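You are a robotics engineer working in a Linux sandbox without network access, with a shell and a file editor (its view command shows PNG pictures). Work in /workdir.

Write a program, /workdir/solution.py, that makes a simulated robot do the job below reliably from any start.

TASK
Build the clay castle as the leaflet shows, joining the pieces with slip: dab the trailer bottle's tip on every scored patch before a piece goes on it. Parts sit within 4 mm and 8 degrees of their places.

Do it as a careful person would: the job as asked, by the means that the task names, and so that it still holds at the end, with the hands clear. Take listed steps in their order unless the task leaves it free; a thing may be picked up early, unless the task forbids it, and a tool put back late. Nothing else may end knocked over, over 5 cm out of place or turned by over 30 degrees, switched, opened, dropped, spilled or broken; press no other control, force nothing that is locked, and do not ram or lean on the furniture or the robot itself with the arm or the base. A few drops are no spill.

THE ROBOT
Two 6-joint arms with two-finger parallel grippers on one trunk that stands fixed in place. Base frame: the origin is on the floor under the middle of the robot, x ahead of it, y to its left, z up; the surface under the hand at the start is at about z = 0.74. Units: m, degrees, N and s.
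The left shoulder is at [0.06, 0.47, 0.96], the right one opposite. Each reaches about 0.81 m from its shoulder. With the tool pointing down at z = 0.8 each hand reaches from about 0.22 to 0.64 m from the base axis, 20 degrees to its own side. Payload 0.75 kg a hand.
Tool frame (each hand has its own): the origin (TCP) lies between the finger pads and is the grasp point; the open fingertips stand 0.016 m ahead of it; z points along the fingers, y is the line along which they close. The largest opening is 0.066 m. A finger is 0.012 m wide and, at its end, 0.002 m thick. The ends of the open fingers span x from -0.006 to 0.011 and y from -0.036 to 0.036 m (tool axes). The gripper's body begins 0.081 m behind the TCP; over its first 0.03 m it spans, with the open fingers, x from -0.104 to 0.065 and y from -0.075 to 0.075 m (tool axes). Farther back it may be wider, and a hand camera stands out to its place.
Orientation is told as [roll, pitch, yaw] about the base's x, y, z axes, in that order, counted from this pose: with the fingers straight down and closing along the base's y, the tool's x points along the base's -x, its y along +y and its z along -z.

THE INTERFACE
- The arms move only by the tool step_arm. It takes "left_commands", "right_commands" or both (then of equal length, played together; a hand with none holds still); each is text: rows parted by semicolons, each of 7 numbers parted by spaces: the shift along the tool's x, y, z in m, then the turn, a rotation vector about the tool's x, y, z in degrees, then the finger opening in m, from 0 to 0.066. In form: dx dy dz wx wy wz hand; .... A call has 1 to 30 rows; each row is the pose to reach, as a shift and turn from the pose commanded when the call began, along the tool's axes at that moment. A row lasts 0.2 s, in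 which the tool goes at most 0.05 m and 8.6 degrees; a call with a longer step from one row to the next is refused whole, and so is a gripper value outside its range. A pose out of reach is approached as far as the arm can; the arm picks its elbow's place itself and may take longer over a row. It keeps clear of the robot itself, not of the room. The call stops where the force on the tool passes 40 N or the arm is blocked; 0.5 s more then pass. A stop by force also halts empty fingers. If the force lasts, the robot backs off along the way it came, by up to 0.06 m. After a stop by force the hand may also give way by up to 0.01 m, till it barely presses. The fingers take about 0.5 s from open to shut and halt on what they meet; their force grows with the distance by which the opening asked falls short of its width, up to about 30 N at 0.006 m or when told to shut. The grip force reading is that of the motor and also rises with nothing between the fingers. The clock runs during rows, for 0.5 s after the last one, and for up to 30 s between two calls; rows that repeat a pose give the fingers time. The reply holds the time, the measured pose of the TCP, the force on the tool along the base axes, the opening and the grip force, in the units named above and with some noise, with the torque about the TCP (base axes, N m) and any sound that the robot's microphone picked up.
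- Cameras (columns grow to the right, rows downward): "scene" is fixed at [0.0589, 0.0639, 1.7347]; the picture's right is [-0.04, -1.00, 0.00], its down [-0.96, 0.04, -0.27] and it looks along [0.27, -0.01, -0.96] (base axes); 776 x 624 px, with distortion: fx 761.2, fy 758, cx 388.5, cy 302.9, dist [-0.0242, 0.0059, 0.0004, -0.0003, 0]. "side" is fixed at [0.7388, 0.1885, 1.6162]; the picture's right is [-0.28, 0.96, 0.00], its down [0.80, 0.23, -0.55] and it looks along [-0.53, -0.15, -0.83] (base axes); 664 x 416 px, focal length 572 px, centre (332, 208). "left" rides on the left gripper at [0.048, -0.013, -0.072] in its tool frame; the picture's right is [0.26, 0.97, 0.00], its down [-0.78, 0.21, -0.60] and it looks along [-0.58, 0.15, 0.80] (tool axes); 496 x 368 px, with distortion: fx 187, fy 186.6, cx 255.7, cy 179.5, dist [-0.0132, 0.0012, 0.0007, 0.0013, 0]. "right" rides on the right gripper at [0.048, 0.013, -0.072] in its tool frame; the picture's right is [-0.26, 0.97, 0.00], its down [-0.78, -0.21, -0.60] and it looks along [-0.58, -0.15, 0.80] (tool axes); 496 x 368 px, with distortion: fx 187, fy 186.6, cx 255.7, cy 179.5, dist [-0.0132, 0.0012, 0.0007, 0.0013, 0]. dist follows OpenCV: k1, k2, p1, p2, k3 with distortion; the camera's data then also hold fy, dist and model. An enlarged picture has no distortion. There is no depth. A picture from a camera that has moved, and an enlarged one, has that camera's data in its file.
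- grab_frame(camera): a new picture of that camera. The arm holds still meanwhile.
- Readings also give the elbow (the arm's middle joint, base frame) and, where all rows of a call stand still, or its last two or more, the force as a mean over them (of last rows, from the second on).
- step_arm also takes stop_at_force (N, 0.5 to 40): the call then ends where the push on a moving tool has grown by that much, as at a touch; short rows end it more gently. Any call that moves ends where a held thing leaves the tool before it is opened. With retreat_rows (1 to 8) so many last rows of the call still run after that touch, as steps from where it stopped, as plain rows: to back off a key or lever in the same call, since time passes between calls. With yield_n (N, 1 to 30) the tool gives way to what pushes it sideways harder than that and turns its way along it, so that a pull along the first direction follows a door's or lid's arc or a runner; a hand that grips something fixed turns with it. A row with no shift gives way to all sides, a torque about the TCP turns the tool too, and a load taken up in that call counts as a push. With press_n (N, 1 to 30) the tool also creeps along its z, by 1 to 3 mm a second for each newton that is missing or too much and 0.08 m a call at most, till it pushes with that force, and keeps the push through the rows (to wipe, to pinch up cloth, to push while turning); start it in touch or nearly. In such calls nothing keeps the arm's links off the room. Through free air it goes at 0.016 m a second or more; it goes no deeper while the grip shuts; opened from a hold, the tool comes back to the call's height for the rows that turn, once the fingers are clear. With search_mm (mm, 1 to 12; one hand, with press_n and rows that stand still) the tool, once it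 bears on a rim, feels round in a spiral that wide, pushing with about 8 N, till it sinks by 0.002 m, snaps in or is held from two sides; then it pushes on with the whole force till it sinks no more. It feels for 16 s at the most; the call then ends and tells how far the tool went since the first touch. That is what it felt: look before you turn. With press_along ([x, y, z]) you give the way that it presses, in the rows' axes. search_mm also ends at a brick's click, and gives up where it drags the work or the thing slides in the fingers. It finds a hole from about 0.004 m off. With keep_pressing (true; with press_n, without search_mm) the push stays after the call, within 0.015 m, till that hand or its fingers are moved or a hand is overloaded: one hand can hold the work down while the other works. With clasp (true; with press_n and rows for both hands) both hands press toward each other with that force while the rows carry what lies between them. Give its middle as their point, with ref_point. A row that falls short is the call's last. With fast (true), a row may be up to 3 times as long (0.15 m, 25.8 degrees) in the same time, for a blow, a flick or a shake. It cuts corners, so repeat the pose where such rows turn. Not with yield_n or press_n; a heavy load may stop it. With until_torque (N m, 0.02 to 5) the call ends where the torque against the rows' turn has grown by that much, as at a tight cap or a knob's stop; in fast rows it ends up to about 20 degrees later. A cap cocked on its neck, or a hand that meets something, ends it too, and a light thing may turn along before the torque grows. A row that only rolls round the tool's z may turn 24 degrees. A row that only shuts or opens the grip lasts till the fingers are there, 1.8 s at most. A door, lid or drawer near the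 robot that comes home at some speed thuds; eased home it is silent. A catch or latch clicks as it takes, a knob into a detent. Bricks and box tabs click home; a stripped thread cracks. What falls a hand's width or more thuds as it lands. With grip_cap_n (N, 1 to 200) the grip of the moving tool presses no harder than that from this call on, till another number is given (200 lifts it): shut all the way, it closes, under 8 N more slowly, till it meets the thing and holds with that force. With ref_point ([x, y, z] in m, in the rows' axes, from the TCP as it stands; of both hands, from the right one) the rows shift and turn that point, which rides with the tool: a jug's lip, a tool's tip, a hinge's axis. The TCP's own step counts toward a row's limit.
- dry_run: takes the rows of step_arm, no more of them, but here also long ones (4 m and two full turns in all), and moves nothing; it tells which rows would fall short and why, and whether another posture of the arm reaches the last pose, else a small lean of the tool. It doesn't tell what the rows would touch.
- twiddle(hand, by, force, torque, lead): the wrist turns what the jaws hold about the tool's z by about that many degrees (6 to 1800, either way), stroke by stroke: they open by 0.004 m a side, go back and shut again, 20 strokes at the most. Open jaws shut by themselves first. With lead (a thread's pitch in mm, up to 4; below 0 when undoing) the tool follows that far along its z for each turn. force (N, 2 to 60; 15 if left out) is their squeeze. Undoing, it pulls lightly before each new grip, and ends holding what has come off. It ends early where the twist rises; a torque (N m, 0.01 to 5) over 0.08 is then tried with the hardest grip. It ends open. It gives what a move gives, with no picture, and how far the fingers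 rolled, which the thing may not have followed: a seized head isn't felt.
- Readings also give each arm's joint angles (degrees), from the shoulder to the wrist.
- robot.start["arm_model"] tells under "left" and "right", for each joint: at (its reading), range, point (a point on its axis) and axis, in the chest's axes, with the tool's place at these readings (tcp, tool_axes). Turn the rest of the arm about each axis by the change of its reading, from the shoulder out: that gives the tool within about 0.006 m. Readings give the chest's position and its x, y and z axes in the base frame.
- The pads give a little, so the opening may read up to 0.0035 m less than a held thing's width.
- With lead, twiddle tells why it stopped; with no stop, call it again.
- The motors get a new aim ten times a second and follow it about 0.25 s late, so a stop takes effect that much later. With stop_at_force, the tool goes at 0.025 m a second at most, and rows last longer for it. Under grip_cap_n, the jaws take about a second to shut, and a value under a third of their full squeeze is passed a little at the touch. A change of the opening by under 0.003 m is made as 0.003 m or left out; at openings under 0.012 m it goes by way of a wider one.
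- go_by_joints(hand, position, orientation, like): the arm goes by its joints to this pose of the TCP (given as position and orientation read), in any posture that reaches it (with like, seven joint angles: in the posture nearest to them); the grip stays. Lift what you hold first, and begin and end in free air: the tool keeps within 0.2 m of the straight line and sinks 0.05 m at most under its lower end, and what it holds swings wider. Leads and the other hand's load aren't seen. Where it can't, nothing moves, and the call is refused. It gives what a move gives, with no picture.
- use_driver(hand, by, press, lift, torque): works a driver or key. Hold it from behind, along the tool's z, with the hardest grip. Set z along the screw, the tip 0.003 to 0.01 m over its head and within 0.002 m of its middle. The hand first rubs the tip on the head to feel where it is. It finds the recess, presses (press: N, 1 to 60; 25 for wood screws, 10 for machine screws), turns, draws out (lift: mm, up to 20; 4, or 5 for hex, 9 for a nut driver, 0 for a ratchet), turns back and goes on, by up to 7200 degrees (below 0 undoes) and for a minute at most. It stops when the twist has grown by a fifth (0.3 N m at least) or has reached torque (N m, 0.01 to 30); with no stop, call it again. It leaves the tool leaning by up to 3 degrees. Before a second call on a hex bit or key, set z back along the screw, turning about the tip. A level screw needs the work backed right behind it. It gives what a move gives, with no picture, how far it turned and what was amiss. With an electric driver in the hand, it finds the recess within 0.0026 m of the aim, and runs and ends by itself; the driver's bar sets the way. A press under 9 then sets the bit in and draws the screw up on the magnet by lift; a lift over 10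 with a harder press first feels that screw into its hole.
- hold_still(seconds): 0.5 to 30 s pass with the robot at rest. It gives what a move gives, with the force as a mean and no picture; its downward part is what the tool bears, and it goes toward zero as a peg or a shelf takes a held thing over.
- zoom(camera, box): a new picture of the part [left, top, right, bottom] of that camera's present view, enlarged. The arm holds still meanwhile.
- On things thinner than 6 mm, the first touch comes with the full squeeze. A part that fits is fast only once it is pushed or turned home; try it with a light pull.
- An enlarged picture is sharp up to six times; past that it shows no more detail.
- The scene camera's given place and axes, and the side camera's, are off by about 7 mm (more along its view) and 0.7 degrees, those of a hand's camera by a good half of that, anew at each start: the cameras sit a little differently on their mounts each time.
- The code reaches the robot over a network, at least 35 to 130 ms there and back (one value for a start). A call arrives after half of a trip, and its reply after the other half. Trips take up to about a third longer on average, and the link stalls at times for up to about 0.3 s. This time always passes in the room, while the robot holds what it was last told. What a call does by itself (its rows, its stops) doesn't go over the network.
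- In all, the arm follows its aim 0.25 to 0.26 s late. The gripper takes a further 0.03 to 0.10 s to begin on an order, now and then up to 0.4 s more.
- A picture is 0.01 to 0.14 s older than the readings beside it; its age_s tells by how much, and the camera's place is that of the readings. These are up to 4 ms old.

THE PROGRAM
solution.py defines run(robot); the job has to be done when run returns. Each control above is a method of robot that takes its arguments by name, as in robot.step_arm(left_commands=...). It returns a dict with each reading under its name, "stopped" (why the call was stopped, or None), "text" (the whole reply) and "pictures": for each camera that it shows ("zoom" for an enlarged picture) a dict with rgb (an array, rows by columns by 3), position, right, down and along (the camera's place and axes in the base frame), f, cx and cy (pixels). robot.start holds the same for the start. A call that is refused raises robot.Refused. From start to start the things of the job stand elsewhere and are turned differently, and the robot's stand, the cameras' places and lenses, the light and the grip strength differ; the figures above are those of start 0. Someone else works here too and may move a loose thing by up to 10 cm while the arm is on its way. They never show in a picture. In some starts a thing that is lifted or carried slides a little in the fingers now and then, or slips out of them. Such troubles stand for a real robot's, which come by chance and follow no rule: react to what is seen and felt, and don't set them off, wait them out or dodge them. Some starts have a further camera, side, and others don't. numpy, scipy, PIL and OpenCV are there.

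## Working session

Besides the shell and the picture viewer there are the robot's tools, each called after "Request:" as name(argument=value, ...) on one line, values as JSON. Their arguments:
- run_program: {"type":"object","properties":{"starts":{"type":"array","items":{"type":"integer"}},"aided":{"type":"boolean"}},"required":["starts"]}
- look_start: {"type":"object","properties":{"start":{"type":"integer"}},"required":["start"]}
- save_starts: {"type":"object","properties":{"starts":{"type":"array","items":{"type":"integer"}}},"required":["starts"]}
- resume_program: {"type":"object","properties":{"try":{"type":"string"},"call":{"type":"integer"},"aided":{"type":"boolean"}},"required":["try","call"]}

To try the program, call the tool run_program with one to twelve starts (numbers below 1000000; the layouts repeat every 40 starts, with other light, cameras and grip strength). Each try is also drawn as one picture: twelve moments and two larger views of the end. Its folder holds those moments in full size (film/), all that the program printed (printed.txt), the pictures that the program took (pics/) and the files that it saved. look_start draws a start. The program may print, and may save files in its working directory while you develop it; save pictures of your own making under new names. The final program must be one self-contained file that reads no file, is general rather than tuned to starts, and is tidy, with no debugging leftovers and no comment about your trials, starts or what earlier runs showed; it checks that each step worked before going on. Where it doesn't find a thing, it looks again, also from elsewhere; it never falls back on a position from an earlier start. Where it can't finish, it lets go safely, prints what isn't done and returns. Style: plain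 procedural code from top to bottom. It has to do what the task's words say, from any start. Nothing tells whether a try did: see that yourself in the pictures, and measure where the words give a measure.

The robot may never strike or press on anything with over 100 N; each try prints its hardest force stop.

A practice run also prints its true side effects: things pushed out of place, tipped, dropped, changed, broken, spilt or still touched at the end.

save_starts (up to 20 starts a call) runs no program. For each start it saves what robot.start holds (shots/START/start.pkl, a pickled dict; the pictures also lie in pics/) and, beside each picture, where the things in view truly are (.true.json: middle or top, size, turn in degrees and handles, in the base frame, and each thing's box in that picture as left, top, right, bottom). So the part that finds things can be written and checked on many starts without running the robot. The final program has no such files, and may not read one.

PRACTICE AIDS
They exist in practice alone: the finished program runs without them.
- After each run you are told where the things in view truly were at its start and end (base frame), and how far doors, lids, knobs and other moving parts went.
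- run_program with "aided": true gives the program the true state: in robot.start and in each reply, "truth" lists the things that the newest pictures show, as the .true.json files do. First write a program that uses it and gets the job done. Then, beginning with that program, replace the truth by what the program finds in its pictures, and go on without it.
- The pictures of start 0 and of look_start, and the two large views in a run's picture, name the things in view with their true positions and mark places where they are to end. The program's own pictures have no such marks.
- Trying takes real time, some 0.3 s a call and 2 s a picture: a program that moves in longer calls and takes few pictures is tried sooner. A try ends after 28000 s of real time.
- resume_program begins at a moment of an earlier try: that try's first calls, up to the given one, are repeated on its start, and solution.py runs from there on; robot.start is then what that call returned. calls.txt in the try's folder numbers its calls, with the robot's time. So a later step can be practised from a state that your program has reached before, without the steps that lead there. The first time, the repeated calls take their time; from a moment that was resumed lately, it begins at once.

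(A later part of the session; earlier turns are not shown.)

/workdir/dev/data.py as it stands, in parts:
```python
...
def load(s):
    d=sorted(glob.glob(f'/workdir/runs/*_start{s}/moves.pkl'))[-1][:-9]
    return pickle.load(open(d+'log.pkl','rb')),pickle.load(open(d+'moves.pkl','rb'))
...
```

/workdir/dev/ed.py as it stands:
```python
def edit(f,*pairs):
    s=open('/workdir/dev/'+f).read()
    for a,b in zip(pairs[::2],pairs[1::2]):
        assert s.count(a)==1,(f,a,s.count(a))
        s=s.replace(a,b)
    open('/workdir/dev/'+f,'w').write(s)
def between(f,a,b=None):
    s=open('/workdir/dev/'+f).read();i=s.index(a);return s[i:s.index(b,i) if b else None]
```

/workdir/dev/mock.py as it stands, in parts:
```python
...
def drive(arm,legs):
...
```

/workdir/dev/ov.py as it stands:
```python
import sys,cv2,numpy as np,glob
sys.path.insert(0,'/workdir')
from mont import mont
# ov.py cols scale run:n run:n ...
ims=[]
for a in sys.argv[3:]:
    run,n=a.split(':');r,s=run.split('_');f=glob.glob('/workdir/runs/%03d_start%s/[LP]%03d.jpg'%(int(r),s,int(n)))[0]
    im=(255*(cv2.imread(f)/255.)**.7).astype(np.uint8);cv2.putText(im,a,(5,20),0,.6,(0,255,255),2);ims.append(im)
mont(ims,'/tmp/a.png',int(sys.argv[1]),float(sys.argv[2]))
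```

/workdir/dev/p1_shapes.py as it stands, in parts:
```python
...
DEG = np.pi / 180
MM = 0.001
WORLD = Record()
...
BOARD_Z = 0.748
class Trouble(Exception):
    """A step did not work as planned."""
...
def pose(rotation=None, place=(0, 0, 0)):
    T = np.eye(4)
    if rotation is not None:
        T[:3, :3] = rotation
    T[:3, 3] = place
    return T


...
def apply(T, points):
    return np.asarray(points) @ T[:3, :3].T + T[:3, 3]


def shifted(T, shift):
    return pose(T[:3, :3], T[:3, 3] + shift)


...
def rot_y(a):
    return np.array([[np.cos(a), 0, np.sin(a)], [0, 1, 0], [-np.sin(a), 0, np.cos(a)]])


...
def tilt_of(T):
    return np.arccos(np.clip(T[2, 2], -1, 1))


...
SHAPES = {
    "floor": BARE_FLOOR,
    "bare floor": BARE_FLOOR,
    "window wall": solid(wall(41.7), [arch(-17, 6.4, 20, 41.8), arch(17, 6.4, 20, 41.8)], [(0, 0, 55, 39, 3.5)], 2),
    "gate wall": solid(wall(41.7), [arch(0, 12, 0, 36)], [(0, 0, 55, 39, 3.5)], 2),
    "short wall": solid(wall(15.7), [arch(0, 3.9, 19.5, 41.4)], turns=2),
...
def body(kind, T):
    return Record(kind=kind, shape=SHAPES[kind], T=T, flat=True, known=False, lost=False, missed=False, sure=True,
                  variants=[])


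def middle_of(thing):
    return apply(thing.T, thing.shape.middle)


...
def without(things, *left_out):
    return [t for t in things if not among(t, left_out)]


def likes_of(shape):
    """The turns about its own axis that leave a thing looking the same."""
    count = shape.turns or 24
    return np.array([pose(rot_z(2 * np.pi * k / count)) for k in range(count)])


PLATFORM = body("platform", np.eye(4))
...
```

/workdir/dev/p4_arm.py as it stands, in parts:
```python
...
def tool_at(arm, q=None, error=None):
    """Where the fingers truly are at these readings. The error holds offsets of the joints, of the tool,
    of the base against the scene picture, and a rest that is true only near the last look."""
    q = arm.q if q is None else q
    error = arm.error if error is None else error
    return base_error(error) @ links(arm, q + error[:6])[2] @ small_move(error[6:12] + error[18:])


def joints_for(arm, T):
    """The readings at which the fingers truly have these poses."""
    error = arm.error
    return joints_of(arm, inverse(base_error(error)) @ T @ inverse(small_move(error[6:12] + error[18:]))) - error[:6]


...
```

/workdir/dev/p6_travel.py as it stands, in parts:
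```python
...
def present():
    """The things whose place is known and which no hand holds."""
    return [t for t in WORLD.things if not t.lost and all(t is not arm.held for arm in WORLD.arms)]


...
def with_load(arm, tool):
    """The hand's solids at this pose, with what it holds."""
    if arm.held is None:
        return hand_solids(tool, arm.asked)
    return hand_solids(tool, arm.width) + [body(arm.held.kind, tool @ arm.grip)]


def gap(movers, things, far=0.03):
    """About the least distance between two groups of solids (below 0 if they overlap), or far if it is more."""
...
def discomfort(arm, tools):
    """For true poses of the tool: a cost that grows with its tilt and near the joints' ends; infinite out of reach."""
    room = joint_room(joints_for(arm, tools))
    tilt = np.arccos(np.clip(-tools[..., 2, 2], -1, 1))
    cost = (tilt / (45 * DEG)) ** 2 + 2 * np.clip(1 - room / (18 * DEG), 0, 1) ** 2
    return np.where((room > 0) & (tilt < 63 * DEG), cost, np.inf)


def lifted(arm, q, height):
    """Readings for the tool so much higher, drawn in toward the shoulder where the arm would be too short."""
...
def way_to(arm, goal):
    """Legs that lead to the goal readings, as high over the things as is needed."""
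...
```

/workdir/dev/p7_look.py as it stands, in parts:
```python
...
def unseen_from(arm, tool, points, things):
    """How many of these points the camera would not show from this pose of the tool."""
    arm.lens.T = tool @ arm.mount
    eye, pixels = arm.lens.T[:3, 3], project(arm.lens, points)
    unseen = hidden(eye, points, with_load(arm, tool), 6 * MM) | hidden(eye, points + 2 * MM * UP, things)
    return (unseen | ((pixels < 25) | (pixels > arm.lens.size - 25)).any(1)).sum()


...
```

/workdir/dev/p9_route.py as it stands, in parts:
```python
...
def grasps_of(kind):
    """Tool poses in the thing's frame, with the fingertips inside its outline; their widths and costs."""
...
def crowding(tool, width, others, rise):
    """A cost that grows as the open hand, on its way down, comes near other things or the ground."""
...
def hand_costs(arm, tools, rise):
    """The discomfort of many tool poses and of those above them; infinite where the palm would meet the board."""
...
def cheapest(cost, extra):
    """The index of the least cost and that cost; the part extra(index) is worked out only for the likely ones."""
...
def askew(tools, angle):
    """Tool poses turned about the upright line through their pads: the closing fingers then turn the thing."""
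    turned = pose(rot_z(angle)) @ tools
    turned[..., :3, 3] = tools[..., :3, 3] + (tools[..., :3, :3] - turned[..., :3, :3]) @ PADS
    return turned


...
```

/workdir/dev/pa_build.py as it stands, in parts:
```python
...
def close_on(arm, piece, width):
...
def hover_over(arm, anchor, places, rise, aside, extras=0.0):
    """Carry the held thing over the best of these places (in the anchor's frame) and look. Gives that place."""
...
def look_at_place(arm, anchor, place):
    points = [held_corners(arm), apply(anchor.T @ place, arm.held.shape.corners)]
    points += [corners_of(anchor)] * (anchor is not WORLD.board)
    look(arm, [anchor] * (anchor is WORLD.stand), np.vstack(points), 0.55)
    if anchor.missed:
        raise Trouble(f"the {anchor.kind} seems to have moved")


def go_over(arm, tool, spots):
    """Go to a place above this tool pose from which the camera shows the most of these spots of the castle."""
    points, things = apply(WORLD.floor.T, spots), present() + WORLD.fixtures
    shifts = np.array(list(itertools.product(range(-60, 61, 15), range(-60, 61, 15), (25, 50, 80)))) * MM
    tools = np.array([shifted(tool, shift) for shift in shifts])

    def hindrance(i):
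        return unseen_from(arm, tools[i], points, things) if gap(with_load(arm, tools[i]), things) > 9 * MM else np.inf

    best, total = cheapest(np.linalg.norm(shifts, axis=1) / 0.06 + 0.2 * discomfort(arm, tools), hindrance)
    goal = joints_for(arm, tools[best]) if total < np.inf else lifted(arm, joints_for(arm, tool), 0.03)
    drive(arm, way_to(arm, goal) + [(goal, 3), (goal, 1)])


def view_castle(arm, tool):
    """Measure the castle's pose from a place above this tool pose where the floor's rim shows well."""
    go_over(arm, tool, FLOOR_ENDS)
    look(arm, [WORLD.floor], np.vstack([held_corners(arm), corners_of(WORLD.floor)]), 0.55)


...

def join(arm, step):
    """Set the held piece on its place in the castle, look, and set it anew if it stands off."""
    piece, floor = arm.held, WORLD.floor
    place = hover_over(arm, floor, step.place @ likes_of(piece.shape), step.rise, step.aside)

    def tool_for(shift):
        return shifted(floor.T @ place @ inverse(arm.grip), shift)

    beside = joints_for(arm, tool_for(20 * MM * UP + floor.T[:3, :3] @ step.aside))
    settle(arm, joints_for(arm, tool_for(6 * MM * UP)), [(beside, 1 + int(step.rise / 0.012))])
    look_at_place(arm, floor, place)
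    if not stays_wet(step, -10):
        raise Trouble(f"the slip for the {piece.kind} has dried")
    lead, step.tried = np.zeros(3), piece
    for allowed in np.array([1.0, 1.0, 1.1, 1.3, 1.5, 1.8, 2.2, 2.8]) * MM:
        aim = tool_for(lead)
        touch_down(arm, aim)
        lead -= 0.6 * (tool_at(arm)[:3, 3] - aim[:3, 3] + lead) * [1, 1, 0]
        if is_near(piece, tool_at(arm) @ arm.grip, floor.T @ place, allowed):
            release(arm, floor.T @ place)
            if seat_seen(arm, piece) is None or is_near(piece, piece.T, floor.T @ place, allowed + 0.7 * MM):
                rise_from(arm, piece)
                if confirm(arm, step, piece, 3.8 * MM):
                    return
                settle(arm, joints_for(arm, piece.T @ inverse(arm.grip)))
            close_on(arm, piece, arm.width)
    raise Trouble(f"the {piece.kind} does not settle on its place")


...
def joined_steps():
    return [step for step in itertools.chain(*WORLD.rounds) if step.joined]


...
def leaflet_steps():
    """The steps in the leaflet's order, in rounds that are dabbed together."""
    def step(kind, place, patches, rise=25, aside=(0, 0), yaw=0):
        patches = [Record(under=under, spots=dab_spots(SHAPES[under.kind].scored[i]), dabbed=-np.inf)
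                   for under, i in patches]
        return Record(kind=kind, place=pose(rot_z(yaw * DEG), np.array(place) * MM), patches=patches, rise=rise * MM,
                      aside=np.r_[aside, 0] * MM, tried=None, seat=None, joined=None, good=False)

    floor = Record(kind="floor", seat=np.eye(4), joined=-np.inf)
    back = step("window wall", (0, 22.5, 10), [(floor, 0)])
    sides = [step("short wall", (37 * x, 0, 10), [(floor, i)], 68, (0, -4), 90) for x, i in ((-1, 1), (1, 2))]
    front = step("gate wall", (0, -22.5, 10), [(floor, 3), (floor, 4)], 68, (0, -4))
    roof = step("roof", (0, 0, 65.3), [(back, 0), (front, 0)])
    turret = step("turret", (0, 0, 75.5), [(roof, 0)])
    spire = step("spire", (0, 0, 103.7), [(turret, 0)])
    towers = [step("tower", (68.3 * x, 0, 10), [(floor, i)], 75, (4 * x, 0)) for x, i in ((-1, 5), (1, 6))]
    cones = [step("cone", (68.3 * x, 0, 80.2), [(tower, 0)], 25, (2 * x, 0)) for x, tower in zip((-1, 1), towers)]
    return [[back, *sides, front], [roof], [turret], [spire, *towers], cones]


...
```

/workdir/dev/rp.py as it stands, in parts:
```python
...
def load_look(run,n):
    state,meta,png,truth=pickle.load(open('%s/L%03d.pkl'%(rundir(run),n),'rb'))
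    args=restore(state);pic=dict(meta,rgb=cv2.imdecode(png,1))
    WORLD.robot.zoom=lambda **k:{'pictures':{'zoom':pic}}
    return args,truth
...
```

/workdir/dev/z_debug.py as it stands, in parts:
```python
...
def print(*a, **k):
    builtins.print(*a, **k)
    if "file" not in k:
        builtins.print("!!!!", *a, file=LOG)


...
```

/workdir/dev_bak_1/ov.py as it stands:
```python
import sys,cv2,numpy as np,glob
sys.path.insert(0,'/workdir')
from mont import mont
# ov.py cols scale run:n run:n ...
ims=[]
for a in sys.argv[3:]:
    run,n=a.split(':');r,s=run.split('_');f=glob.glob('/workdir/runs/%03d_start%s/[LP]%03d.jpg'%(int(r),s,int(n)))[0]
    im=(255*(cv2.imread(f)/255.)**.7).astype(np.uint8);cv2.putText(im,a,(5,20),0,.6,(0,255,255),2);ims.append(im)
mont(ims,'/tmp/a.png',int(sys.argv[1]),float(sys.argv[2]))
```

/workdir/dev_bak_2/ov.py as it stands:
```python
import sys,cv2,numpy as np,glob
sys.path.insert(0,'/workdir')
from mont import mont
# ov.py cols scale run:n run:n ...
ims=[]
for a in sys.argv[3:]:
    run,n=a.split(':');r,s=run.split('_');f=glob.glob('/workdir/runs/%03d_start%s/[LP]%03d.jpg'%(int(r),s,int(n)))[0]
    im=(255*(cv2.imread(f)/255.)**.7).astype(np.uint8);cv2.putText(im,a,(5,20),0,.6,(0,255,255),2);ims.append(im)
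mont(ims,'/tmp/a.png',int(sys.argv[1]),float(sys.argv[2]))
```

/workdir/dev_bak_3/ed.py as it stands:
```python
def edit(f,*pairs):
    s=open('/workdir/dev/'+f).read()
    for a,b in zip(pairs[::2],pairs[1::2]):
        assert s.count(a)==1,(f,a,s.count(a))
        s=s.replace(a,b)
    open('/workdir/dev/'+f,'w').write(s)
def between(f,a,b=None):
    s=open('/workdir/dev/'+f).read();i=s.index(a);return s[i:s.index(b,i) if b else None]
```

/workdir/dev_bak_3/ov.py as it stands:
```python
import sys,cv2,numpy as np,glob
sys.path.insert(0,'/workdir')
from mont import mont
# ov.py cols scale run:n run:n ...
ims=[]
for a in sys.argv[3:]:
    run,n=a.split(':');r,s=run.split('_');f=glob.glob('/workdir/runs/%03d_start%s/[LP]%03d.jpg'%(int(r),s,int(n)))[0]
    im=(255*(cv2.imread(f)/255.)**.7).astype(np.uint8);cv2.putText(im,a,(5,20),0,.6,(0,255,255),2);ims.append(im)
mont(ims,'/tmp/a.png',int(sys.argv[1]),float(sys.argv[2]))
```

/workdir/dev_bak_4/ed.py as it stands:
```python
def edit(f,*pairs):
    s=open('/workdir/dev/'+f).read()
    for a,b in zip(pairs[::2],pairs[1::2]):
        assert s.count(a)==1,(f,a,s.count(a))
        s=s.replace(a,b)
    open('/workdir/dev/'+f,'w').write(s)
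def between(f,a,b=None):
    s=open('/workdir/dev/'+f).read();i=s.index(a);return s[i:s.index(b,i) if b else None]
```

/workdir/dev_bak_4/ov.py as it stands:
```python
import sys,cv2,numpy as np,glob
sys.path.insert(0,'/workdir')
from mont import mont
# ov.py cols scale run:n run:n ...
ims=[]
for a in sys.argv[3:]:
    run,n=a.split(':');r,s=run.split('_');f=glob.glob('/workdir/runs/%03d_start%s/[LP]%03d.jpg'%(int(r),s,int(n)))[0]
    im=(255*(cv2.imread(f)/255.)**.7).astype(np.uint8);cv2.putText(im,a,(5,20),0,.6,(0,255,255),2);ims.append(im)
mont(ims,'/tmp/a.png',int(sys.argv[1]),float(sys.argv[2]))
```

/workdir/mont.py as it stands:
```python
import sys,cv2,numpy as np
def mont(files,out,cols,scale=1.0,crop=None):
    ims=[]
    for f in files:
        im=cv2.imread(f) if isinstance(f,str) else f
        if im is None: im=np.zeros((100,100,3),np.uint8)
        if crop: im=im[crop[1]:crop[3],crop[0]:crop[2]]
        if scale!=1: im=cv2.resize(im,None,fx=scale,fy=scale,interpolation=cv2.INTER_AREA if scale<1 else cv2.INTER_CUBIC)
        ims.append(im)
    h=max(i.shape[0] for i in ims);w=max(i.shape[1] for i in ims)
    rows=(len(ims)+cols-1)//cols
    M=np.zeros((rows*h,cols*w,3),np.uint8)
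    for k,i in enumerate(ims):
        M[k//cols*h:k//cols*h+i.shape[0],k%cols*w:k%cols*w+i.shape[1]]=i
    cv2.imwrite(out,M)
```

```bash
cd /workdir && for x in "69 76" "75 64" "85 36" "68 46"; do set -- $x; echo "== $1"; grep -B7 "\] L$2 " runs/036_start$1/log.txt | cut -c1-200; done
```

```text
== 69
[  459 c267 p98]     settle touch miss [-3.9 2.2 2.3][0.1 0.3 0.4] F [-1.6, -1.3, 6.9]
[  459 c267 p98]   touch_down -> -0.2 0.0s
[  461 c268 p98]     settle touch miss [-4.4 3.3 2.3][0.2 0.3 0.7] F [0.4, -1.3, 8.9]
[  461 c268 p98]   touch_down -> -0.2 0.0s
[  463 c269 p98]     settle touch miss [-4.6 2.5 2.6][0.1 0.4 1. ] F [-0.5, -0.9, 5.3]
[  463 c269 p98]   touch_down -> 0.1 0.0s
[  465 c271 p98]     fingers 33.6 -> 33.3
[  465 c272 p99] L76 r q0.63 0.4s tool[-0.2 0.4 -0. ][ 0. -0.2 -0. ] gate wall(278,0.71,0.46)[-0.1 1.1 0. ][-0.1 0.1 0.3] floor(565,0.65,0.60)[-0.9 -4.2 -0.1][ 0.  0. -0.3] true-mine [ 0.5 -0.2  0.6]
== 75
[  467 c232 p71]   touch_down -> -1.5 0.0s
[  469 c233 p71]     settle touch miss [-3.7 3.2 1.1][-0. -0.  0.4] F [-1.9, -1.1, 7.2]
[  472 c234 p71]     settle touch miss [-3.6 3.4 3.2][-0. -0.  0.1] F [0.0, 0.8, 12.5]
[  472 c234 p71]   touch_down -> -1.5 0.0s
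[  474 c235 p71]     settle touch miss [-4.2 3.  1.4][-0. -0.  0.4] F [-2.9, -2.5, 3.9]
[  474 c235 p71]   touch_down -> -1.1 0.0s
[  476 c237 p71]     fingers 33.6 -> 33.4
[  476 c238 p72] L64 r q0.74 0.1s tool[0.4 0.4 0.2][ 0.1 -0.  0. ] short wall(145,0.76,0.69)[-0.9 0.6 -0. ][-0.1 0. -0.5] floor(391,0.91,0.84)[-3.5 -2.5 0. ][-0. -0. -1.3] true-mine [0.5 0.1 0.5]
== 85
[  218 c123 p47]     settle touch miss [1. 0.3 2.4][ 0.3 -0.1 -0.1] F [1.0, -1.6, 8.4]
[  218 c123 p47]   touch_down -> -0.1 0.0s
[  221 c124 p47]     settle touch miss [-0.1 1.4 2.5][ 0.2 -0.  0.1] F [0.7, -1.9, 7.7]
[  221 c124 p47]   touch_down -> -0.0 0.0s
[  223 c125 p47]     settle touch miss [0.9 0.6 2.3][0.3 0.3 0.1] F [-0.7, -2.1, 9.0]
[  223 c125 p47]   touch_down -> -0.2 0.0s
[  224 c127 p47]     fingers 33.6 -> 34.0
[  224 c128 p48] L36 r q0.72 0.1s tool[0.3 0.2 0.1][-0. -0.1 -0.1] window wall(301,0.74,0.70)[0.3 0.3 0. ][-0.1 -0. -0.2] floor(160,0.91,0.50)[-2. -2.9 -0.1][-0.  0.  0.1] true-mine [0.1 1.6 0.5]
== 68
[  296 c155 p50]     settle touch miss [-3.5 -2.1 3.6][ 0.2 -0.1 -0.6] F [-0.4, -2.4, 9.7]
[  296 c155 p50]   touch_down -> 1.1 0.0s
[  299 c156 p50]     settle touch miss [-4.2 -3.2 3.6][ 0.2 -0.2 -0.4] F [-0.7, -2.8, 7.7]
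[  299 c156 p50]   touch_down -> 1.1 0.0s
[  301 c157 p50]     settle touch miss [-4.4 -2.3 3.6][ 0.1 0.1 -0.5] F [0.0, -1.6, 9.8]
[  301 c157 p50]   touch_down -> 1.1 0.0s
[  302 c159 p50]     fingers 33.6 -> 33.4
[  302 c160 p51] L46 l q0.67 0.3s tool[ 0.3 0.1 -0.6][-0.2 0. -0.1] short wall(114,0.69,0.61)[-0.5 0.  0. ][ 0.1 0. -0.2] floor(352,0.91,0.75)[-2.9 2.3 -0. ][ 0. -0. -0.2] true-mine [-0.  -0.1  0.5]
```

```bash
cd /workdir && for x in "69 76" "75 64" "68 46"; do set -- $x; echo "== $1"; grep -B19 "\] L$2 " runs/036_start$1/log.txt | grep -v "touch_down\|fingers" | cut -c1-170; done; cat runs/036_start*/log.txt | awk '/join /{if(n)h[n]++; n=0; j=1} /put_down|dab_patch|measure/{j=0} /touch_down/{if(j)n++} END{for(k in h) printf "%d:%d ",k,h[k]}'
```

```text
== 69
[  438 c257 p95] join gate wall
[  444 c259 p96] L73 r q0.67/0.77 0.2s tool[ 0.3 -0.2 -0.1][ 0.2 0. -0. ] floor(285,0.79,0.54)[-0.1 0.1 -0. ][-0.1 0. -0.3] held(329)[ 0.5 -0.2 0.1][0.1 0.3 0. ] true-min
[  446 c260 p96]     settle miss [ 1.2 -0.6 -2.8][-0.6 -0.  0.1] F [1.7, 0.0, 1.9]
[  446 c261 p97] L74 r q0.68/0.95 0.2s tool[-0.1 0.1 -0. ][ 0. -0. 0.] held(330)[-0.  0. -0.2][ 0.1 -0.1 -0.1] true-mine [ 0.2 -0.4  1.3]
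[  450 c262 p97]     settle miss [-0.6 -0. -0.7][-0.2 0.  0. ] F [0.0, 1.7, 1.3]
[  450 c263 p98] L75 r q0.75/0.84 0.1s tool[-0.  0.4 0. ][-0.3 -0.  0. ] held(311)[-0.1 0.1 -0.4][ 0. -0.2 -0.1] true-mine [-0.1 -0.1 -0. ]
[  452 c264 p98]     settle touch miss [-0.5 0.6 2.8][0.3 0.6 0.3] F [-0.4, -1.1, 6.4]
[  455 c265 p98]     settle touch miss [-1.4 0.6 2.6][0.1 0.2 0.4] F [1.0, -0.9, 5.8]
[  457 c266 p98]     settle touch miss [-2.5 2.  2.6][0.1 0.4 0.4] F [1.5, -1.3, 9.6]
[  459 c267 p98]     settle touch miss [-3.9 2.2 2.3][0.1 0.3 0.4] F [-1.6, -1.3, 6.9]
[  461 c268 p98]     settle touch miss [-4.4 3.3 2.3][0.2 0.3 0.7] F [0.4, -1.3, 8.9]
[  463 c269 p98]     settle touch miss [-4.6 2.5 2.6][0.1 0.4 1. ] F [-0.5, -0.9, 5.3]
[  465 c272 p99] L76 r q0.63 0.4s tool[-0.2 0.4 -0. ][ 0. -0.2 -0. ] gate wall(278,0.71,0.46)[-0.1 1.1 0. ][-0.1 0.1 0.3] floor(565,0.65,0.60)[-0.9 -4.2 -0.1][ 0.  0. -0.
== 75
[  452 c225 p71]     settle touch miss [-0.8 1.  3.2][ 0.2 -0.1 -0.1] F [1.7, 0.7, 11.8]
[  454 c226 p71]     settle touch miss [-1.2 0.4 1. ][ 0.3 0. -0.2] F [0.7, -0.2, 7.3]
[  456 c227 p71]     settle touch miss [0.2 1.2 3.2][ 0.2 -0.2 -0.2] F [0.3, -0.2, 9.1]
[  458 c228 p71]     settle touch miss [-1.  0.1 1.3][-0. -0. -0.1] F [0.1, -1.4, 5.3]
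[  460 c229 p71]     settle touch miss [-0.2 -0.8 3.1][ 0.3 -0.1 -0.2] F [-0.1, -1.7, 8.6]
[  463 c230 p71]     settle touch miss [-1.5 0.2 1.6][ 0.2 0. -0.2] F [1.4, -0.1, 4.0]
[  465 c231 p71]     settle touch miss [-3.1 2.  1.1][0.2 0.1 0.2] F [1.4, 2.0, 9.3]
[  467 c232 p71]     settle touch miss [-3.5 2.5 3.2][ 0.1 -0.  0. ] F [0.5, 2.1, 10.4]
[  469 c233 p71]     settle touch miss [-3.7 3.2 1.1][-0. -0.  0.4] F [-1.9, -1.1, 7.2]
[  472 c234 p71]     settle touch miss [-3.6 3.4 3.2][-0. -0.  0.1] F [0.0, 0.8, 12.5]
[  474 c235 p71]     settle touch miss [-4.2 3.  1.4][-0. -0.  0.4] F [-2.9, -2.5, 3.9]
[  476 c238 p72] L64 r q0.74 0.1s tool[0.4 0.4 0.2][ 0.1 -0.  0. ] short wall(145,0.76,0.69)[-0.9 0.6 -0. ][-0.1 0. -0.5] floor(391,0.91,0.84)[-3.5 -2.5 0. ][-0. -0. -1.3
== 68
[  279 c145 p47] join short wall
[  282 c147 p48] L43 l q0.66/0.96 0.2s tool[-0. -0.  0.2][-0. -0.1 0.1] floor(319,0.98,0.88)[0.1 0. 0. ][-0.  0. -0.1] held(115)[-0.2 0.3 1.6][-0.6 1.2 -0.1] true-mine [1
[  284 c148 p48]     settle miss [ 0.4 -1.6 -0.7][-0.1 0.3 0.2] F [1.9, -1.2, 1.9]
[  284 c149 p49] L44 l q0.69/0.96 0.1s tool[ 0.3 -0.1 0.1][ 0.  0.1 -0. ] held(129)[ 0.2 -0. -0.1][0.5 0.1 0.4] true-mine [0.8 0.  2.1]
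[  288 c150 p49]     settle miss [-0.4 1.2 -0.1][-0.1 0. -0.1] F [-0.3, 0.2, 2.9]
[  288 c151 p50] L45 l q0.65/1.00 0.2s tool[-0.1 0.1 0. ][ 0. -0.1 0. ] held(110)[-1.9 -0. -3.1][-0.6 -5. -1.1] true-mine [ 1.1  0.4 -1. ]
[  290 c152 p50]     settle touch miss [-0.6 -1.  4.4][ 0.1 -0.3 -0.2] F [2.2, -1.0, 7.3]
[  292 c153 p50]     settle touch miss [-1.9 -0.9 4.4][ 0.1 -0.1 -0.4] F [-1.7, 2.7, 6.1]
[  294 c154 p50]     settle touch miss [-2.6 -1.9 4.1][ 0.1 0.1 -0.1] F [-1.2, 1.5, 7.5]
[  296 c155 p50]     settle touch miss [-3.5 -2.1 3.6][ 0.2 -0.1 -0.6] F [-0.4, -2.4, 9.7]
[  299 c156 p50]     settle touch miss [-4.2 -3.2 3.6][ 0.2 -0.2 -0.4] F [-0.7, -2.8, 7.7]
[  301 c157 p50]     settle touch miss [-4.4 -2.3 3.6][ 0.1 0.1 -0.5] F [0.0, -1.6, 9.8]
[  302 c160 p51] L46 l q0.67 0.3s tool[ 0.3 0.1 -0.6][-0.2 0. -0.1] short wall(114,0.69,0.61)[-0.5 0.  0. ][ 0.1 0. -0.2] floor(352,0.91,0.75)[-2.9 2.3 -0. ][ 0. -0. -0.2
1:48 2:19 3:15 4:7 5:1 6:2 7:2 8:2 
```

```bash
cd /workdir/dev && python3 - <<'E'
from ed import *
edit('pa_build.py',
between('pa_build.py','def go_over(','def view_castle('),
'''def go_over(arm, tool, spots):
    """Go to a place above this tool pose from which the camera shows the most of these spots of the castle."""
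    points, things = apply(WORLD.floor.T, spots), present() + WORLD.fixtures
    sideways = (-105, -75, -45, -30, -15, 0, 15, 30, 45, 75, 105)
    moves = np.array(list(itertools.product(sideways, sideways, (28, 70), (0, 22))))
    tools = np.array([shifted(tool @ pose(rot_y(move[3] * DEG)), move[:3] * MM) for move in moves])

    def hindrance(i):
        return unseen_from(arm, tools[i], points, things) if gap(with_load(arm, tools[i]), things) > 9 * MM else np.inf

    cost = np.linalg.norm(moves[:, :3], axis=1) / 60 + moves[:, 3] / 22 + 0.2 * discomfort(arm, tools)
    best, total = cheapest(cost, hindrance)
    goal = joints_for(arm, tools[best]) if total < np.inf else lifted(arm, joints_for(arm, tool), 0.03)
    drive(arm, way_to(arm, goal) + [(goal, 3), (goal, 1)])


''',
'''def join(arm, step):
    """Set the held piece on its place in the castle, look, and set it anew if it stands off."""
    piece, floor = arm.held, WORLD.floor
    place = hover_over(arm, floor, step.place @ likes_of(piece.shape), step.rise, step.aside)
''','''def aim_of(step):
    """The step's place, drawn half way toward where the pieces under it sit, and kept clear of those beside it."""
    offsets = [patch.under.seat[:3, 3] - patch.under.place[:3, 3] for patch in step.patches]
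    aim = shifted(step.place, np.mean(offsets, 0) * [0.5, 0.5, 0])
    beside = [body(other.kind, other.seat) for other in joined_steps() if other.place[2, 3] == step.place[2, 3]]
    for _ in range(3):
        if gap([body(step.kind, aim)], beside) < 1.6 * MM:
            aim = shifted(aim, step.aside / 10)
    return aim


def join(arm, step):
    """Set the held piece on its place in the castle, look, and set it anew if it stands off."""
    piece, floor = arm.held, WORLD.floor
    place = hover_over(arm, floor, aim_of(step) @ likes_of(piece.shape), step.rise, step.aside)
''',
'''        lead -= 0.6 * (tool_at(arm)[:3, 3] - aim[:3, 3] + lead) * [1, 1, 0]
''','''        lead = np.clip(0.4 * lead - 0.6 * (tool_at(arm) - aim)[:3, 3] * [1, 1, 0], -1.3 * MM, 1.3 * MM)
''',
'''            close_on(arm, piece, arm.width)
    raise Trouble(f"the {piece.kind} does not settle''','''            close_on(arm, piece, arm.width)
        look_at_place(arm, floor, place)
    raise Trouble(f"the {piece.kind} does not settle''',
'floor = Record(kind="floor", seat=np.eye(4), joined=-np.inf)','floor = Record(kind="floor", place=np.eye(4), seat=np.eye(4), joined=-np.inf)')
E
cd ..; grep -v "settle\|fingers" runs/036_start99/log.txt | cut -c1-220 | sed -n 1,32p; python3 - <<'E'
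import json
for x in json.load(open('/workdir/truth_all.json'))['19']:
    if x['tilt']>2 or 'floor' in x['name']: print(x)
E
cat /tmp/det.txt | tail -n +5
```

```text
[    0 c0 p0] recover 
[   10 c13 p9] P1 49.9s lost [] tipped [('bottle', 0), ('turret', 8), ('short wall', 0), ('short wall', 58), ('tower', 70)] unknown ['window wall', 'window wall', 'turret', 'short wall', 'tower']
[   47 c17 p11] L2 l q1.06 0.2s tool[10.6 15.3 -0.3][-0.5 -0.4 -0.4]
[   50 c19 p12] L3 l q1.02 0.1s tool[0.5 0.4 0.3][-0.1 0.1 0. ]
[   52 c21 p13] L4 l q1.06 0.1s tool[ 0.3 -0.  0.8][ 0.1 -0.  0. ]
[   60 c26 p15] L5 r q1.04 0.2s tool[11.5 13.7 -0.1][ 1.1 2.2 -0.6]
[   63 c28 p16] L6 r q0.93 0.1s tool[ 0.6 -0.9 1. ][ 0.1 -0.1 -0. ]
[   66 c30 p17] L7 r q0.98 0.1s tool[-0.7 0.6 -0. ][-0.  0.2 -0. ]
[   66 c30 p17] ROUND ['window wall', 'short wall', 'short wall', 'gate wall']
[   73 c33 p18] L8 l q0.67 0.4s tool[-0.3 -0.  0.4][0.1 0. 0.1] turret(127,0.70,0.62)[ 3.2 4.8 22. ][-165.8  47.6  -5.2]
[   80 c35 p19] L9 l q0.73 0.3s tool[ 6. -0.1 -2.2][ 0.1 -0.5 -0. ] turret(134,0.75,0.62)[ -2.2 -14.5 -11.9][ 89.8 -23.8  2.8]
[   87 c37 p20] L10 l q0.89 0.1s tool[0.1 0.8 0.8][0.1 0.2 0.2] short wall(156,0.92,0.78)[ 0.6 -0.3 -1.1][ 0.6 -0.  0.5]
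[   92 c39 p21] L11 l q0.90 0.1s tool[-1.5 -1.  0.5][-0.4 0.2 -0.2] short wall(153,0.93,0.77)[-0.6 -0.1 0.2][ 0.3 0.1 -0.9]
[   96 c41 p22] L12 l q0.92 0.1s tool[-0.6 -0.4 -0.5][-0.1 -0.3 -0.1] short wall(137,0.95,0.75)[ 4. -3.9 -0.7][-11.  -3.5 -9.3]
[   97 c43 p23] L13 l q0.88 0.1s tool[ 0.1 -0.2 -1.1][-0.1 0.1 -0.1] short wall(138,0.91,0.61)[ 0.5 -0.5 -1.7][-0. -0.3 0.1]
[  102 c45 p24] L14 l q0.86 0.2s tool[ 0.2 -0.2 0.3][-0.1 -0.  0.1] tower(150,0.89,0.80)[-2.1 -1.1 4.8][-1.7 0.7 -1.3]
[  106 c47 p25] L15 l q0.89 0.1s tool[-0.1 -0.1 0.3][-0.  0. -0.1] tower(147,0.92,0.79)[1.4 2.2 0.7][ 0.5 1.9 -1.8]
[  110 c49 p26] L16 l q0.87 0.1s tool[-0.3 0.4 -0.1][ 0. -0. -0.] tower(148,0.89,0.79)[ 0.2 -2.9 0.4][-0.6 -0.2 2. ]
[  115 c51 p27] L17 l q0.96 0.1s tool[ 0.4 -0.5 0.2][-0.1 -0.  0. ] tower(125,0.98,0.80)[-1.5 0.1 -1.9][ 0.2 -2.5 -0.2]
[  118 c53 p28] L18 l q0.84 0.1s tool[0.1 0.2 0. ][ 0. -0.1 -0.1] tower(147,0.86,0.68)[ 1.5 0.4 -1.9][-0.2 -2.5 1. ]
[  118 c53 p28] pick window wall left tilt 30 at [557.9  71.3 748. ] cost 6.1
[  122 c55 p29] L19 l q0.86 0.1s tool[ 0.5 0. -0.1][-0.  0.  0.2] window wall(290,0.93,0.58)[ 0.1 -0.1 0. ][-0.  0.  0.4]
[  127 c58 p29] put_down window wall on board
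[  131 c60 p30] L20 l q0.60/1.01 0.2s tool[-0.1 0.6 0.2][-0.1 0.1 -0.1] held(273)[ 8.3 -0.5 10.9][ 0.4 0.5 -0.1] true-mine [ 0.6 -0.2 -2.3]
[  134 c62 p31] L21 l q0.81/1.00 0.1s tool[-0.  0.1 0. ][ 0. -0. 0.] held(298)[0.8 0.3 2.3][-0.4 -0.5 0.3] true-mine [ 0.6 -0.3  0.5]
[  137 c63 p31]   touch_down -> 0.2 0.0s
[  140 c67 p32] L22 l q0.71 0.1s tool[ 0.1 -0.1 0.3][-0. -0. -0.] window wall(299,0.73,0.46)[-0.2 0.1 0. ][0. 0. 0.2]
[  140 c67 p32] clear_away 
!!!! 140 s: no grasp takes the short wall to its place
[  140 c67 p32] recover 
[  150 c78 p41] P23 5.2s lost [] tipped [('bottle', 0), ('turret', 87), ('short wall', 1), ('short wall', 51), ('tower', 68)] unknown ['short wall']
[  150 c78 p41] ROUND ['window wall', 'short wall', 'short wall', 'gate wall']
{'name': 'castle floor', 'centre': [0.517, -0.136, 0.753], 'size': [0.19, 0.093, 0.01], 'yaw': -93.0, 'tilt': 0, 'foot_top_z': [0.748, 0.758], 'box': [168, 161, 197, 199]}
{'name': 'short wall', 'centre': [0.609, -0.001, 0.769], 'size': [0.032, 0.01, 0.055], 'yaw': -178.0, 'tilt': 54, 'foot_top_z': [0.739, 0.798], 'box': [204, 208, 217, 238]}
{'name': 'round tower', 'centre': [0.615, 0.19, 0.768], 'size': [0.036, 0.036, 0.07], 'yaw': -26.0, 'tilt': 69, 'foot_top_z': [0.736, 0.8], 'box': [287, 220, 311, 257]}
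{'name': 'square turret', 'centre': [0.364, 0.237, 0.754], 'size': [0.03, 0.03, 0.028], 'yaw': 164.0, 'tilt': 90, 'foot_top_z': [0.739, 0.769], 'box': [370, 118, 408, 149]}
{'name': 'wire scoring tool', 'centre': [0.625, 0.159, 0.746], 'size': [0.142, 0.014, 0.012], 'yaw': -86.0, 'tilt': 25, 'foot_top_z': [0.737, 0.754], 'box': [251, 225, 313, 236]}
9 33s [('short wall', 9, 107, 90)] low [('short wall', 1.14), ('tower', 1.22)]
8 41s [] low [('turret', 1.29), ('tower', 1.43)]
```

```bash
cd /workdir && python3 dev/ov.py 3 0.85 36_99:10 36_99:11 36_99:12 36_99:13 36_99:14 36_99:22; cp /tmp/a.png /tmp/b.png; python3 dev/ov.py 1 0.75 36_99:23;  python3 -c "
import cv2,numpy as np
a=cv2.imread('/tmp/a.png')[:480];b=cv2.imread('/tmp/b.png');w=max(a.shape[1],b.shape[1])
cv2.imwrite('/tmp/a.png',np.vstack([np.pad(x,((0,0),(0,w-x.shape[1]),(0,0))) for x in (a,b)]))"
```

```text
(no output)
```

View /tmp/a.png

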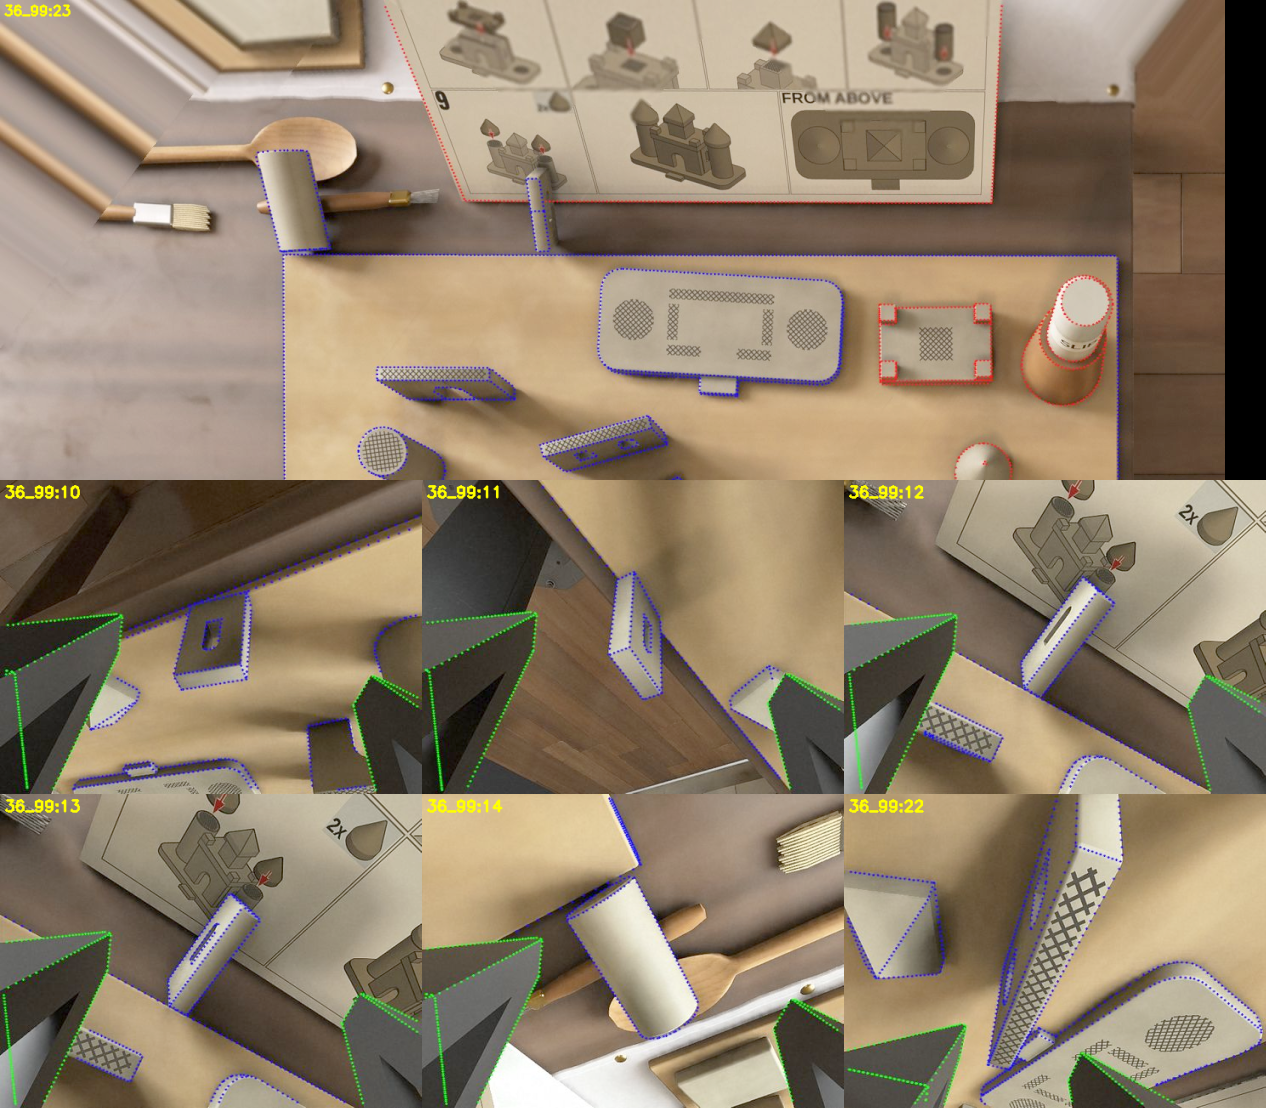

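```bash
cd /workdir && export OMP_NUM_THREADS=1; ls runs/036_start99/*.pkl | head -50 | tr '\n' ' ' | sed 's/runs.036_start99.//g'; cat > /tmp/g19.py <<'E'
exec(open('/workdir/dev/rp.py').read())
args,truth=load_look('036_start99',22)
p=[t for t in WORLD.pieces if t.kind=='short wall' and tilt_of(t.T)>.5][0]
print(p.T,middle_of(p),p.flat,p.sure,WORLD.floor.T[:3,3])
G=grasps_of(p.kind);likes=likes_of(p.shape)
others=without(present(),p)+[WORLD.leaflet,PLATFORM]
T=((p.T@likes)[:,None]@G.T).reshape(-1,4,4);gi=np.tile(np.arange(len(G.T)),len(likes))
for skew in (0,14,-14,27,-27,40,-40):
  tools=askew(T,skew*DEG)
  for arm in WORLD.arms:
    c=hand_costs(arm,tools,0.04);c0=hand_costs(arm,tools,0.0);ok=np.flatnonzero(c<np.inf)
    cr=[crowding(tools[i],G.width[gi[i]]+.032*abs(np.sin(skew*DEG)),others,.04) for i in ok]
    print(skew,arm.name,(c0<np.inf).sum(),len(ok),[(gi[i],round(c[i],1),round(x,1)) for i,x in zip(ok,cr) if x<np.inf][:5])
E
python3 /tmp/g19.py
```

```text
L002.pkl L003.pkl L004.pkl L005.pkl L006.pkl L007.pkl L008.pkl L009.pkl L010.pkl L011.pkl L012.pkl L013.pkl L014.pkl L015.pkl L016.pkl L017.pkl L018.pkl L019.pkl L020.pkl L021.pkl L022.pkl L024.pkl L025.pkl L026.pkl L027.pkl L029.pkl L030.pkl L031.pkl L032.pkl L034.pkl L035.pkl L036.pkl L037.pkl L039.pkl L040.pkl L041.pkl L042.pkl L044.pkl L045.pkl L046.pkl L047.pkl L049.pkl L050.pkl L051.pkl L052.pkl P001.pkl P023.pkl P028.pkl P033.pkl P038.pkl [[-0.59  -0.015  0.807  0.601]
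 [-0.043 -0.998 -0.049  0.016]
 [ 0.806 -0.064  0.588  0.75 ]
 [ 0.     0.     0.     1.   ]] [0.623 0.014 0.766] False True [ 0.537 -0.12   0.748]
0 left 0 0 []
0 right 0 0 []
14 left 0 0 []
14 right 0 0 []
-14 left 0 0 []
-14 right 0 0 []
27 left 0 0 []
27 right 1 1 []
-27 left 0 0 []
-27 right 0 0 []
40 left 0 0 []
40 right 0 0 []
-40 left 1 1 []
-40 right 0 0 []
```

```bash
cd /workdir && export OMP_NUM_THREADS=1; python3 - <<'E'
import pickle
s=pickle.load(open('shots/0/start.pkl','rb'))
m=s['arm_model']['right']
print([(j['range']) for j in m['joints']] if 'joints' in m else m)
E
cat >> /tmp/g19.py <<'E'
print('----')
arm=WORLD.arms[0]
for skew in (-14,-27,-40):
  tools=askew(T,skew*DEG);tilt=np.arccos(-tools[:,2,2])/DEG
  for i in np.flatnonzero((tools[:,0,2]>.5)&(tilt<64)&(G.width[gi]<.02)&(tools[:,0,3]<.615)):
    t=tools[i];clear=(SHAPES['palm'].corners@t[2,:3]).min()+t[2,3]-BOARD_Z
    print(skew,gi[i],round(tilt[i]),t[:3,3],'x up %.1f'%t[2,0],'clear %.0f'%(clear/MM),(joints_for(arm,t)/DEG).round(),'%.1f'%crowding(t,G.width[gi[i]]+.032*abs(np.sin(skew*DEG)),others,.04))
E
python3 /tmp/g19.py | sed -n '/----/,$p'
```

```text
{'at': [62.13, 27.07, 0.0, 53.32, 0.1, 100.86, 61.59], 'range': [[-175.0, 175.0], [-104.0, 70.0], [0.0, 0.0], [2.0, 178.0], [-175.0, 175.0], [-105.0, 126.0], [-175.0, 175.0]], 'point': [[0.06, -0.47, -0.0481], [0.06, -0.47, 0.0], [0.06, -0.47, 0.0], [0.1486, -0.3024, 0.24], [0.2408, -0.1281, 0.2734], [0.2869, -0.041, 0.2901], [0.2857, -0.0429, 0.1854]], 'axis': [[0.0, 0.0, 1.0], [-0.884, 0.4675, 0.0], [0.0, 0.0, 0.0], [-0.884, 0.4675, 0.0], [0.461, 0.8716, 0.1669], [-0.8841, 0.4673, 0.0017], [-0.0117, -0.0185, -0.9998]], 'slides': [False, False, False, False, False, False, False], 'tcp': [0.2847, -0.0447, 0.0904], 'tool_axes': [[-0.9999,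 -0.0088, 0.0111], [-0.009, 0.9998, -0.0184], [-0.0109, -0.0185, -0.9998]]}
----
-14 123 36 [0.602 0.017 0.762] x up 0.6 clear 11 [47. nan nan nan nan nan] inf
-14 124 46 [0.601 0.017 0.76 ] x up 0.7 clear -16 [  49.   72.   37.  -43.   41. -121.] inf
-14 125 56 [0.601 0.018 0.759] x up 0.8 clear -42 [ 50.  70.  48. -70.  33. -95.] inf
-14 103 56 [0.603 0.017 0.763] x up -0.8 clear -12 [ 50.  70.  46. -68.  33.  83.] inf
-14 104 46 [0.605 0.016 0.764] x up -0.7 clear 6 [ 49.  73.  34. -42.  42.  57.] inf
-14 105 36 [0.606 0.016 0.765] x up -0.6 clear 23 [47. nan nan nan nan nan] 5.8
-27 123 36 [0.603 0.019 0.762] x up 0.6 clear 11 [  45.   73.   30.  -19.   45. -154.] inf
-27 124 46 [0.602 0.019 0.76 ] x up 0.7 clear -16 [  46.   66.   49.  -38.   26. -135.] inf
-27 125 56 [0.601 0.02  0.759] x up 0.8 clear -42 [ 46.  65.  58. -81.  18. -91.] inf
-27 103 56 [0.604 0.018 0.763] x up -0.8 clear -12 [ 46.  65.  57. -78.  18.  85.] inf
-27 104 46 [0.605 0.018 0.764] x up -0.7 clear 6 [ 46.  67.  46. -36.  27.  43.] inf
-27 105 36 [0.606 0.017 0.765] x up -0.6 clear 23 [ 45.  76.  22. -18.  49.  24.] inf
-40 124 46 [0.603 0.021 0.76 ] x up 0.7 clear -16 [  42.   64.   53.  -12.   18. -170.] inf
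-40 125 56 [0.603 0.022 0.759] x up 0.8 clear -42 [  42.   63.   62. -109.    4.  -73.] inf
-40 103 56 [0.605 0.02  0.763] x up -0.8 clear -12 [ 42.  63.  61. -91.   4.  89.] inf
-40 104 46 [0.606 0.019 0.764] x up -0.7 clear 6 [ 42.  65.  51. -12.  19.  10.] inf
```

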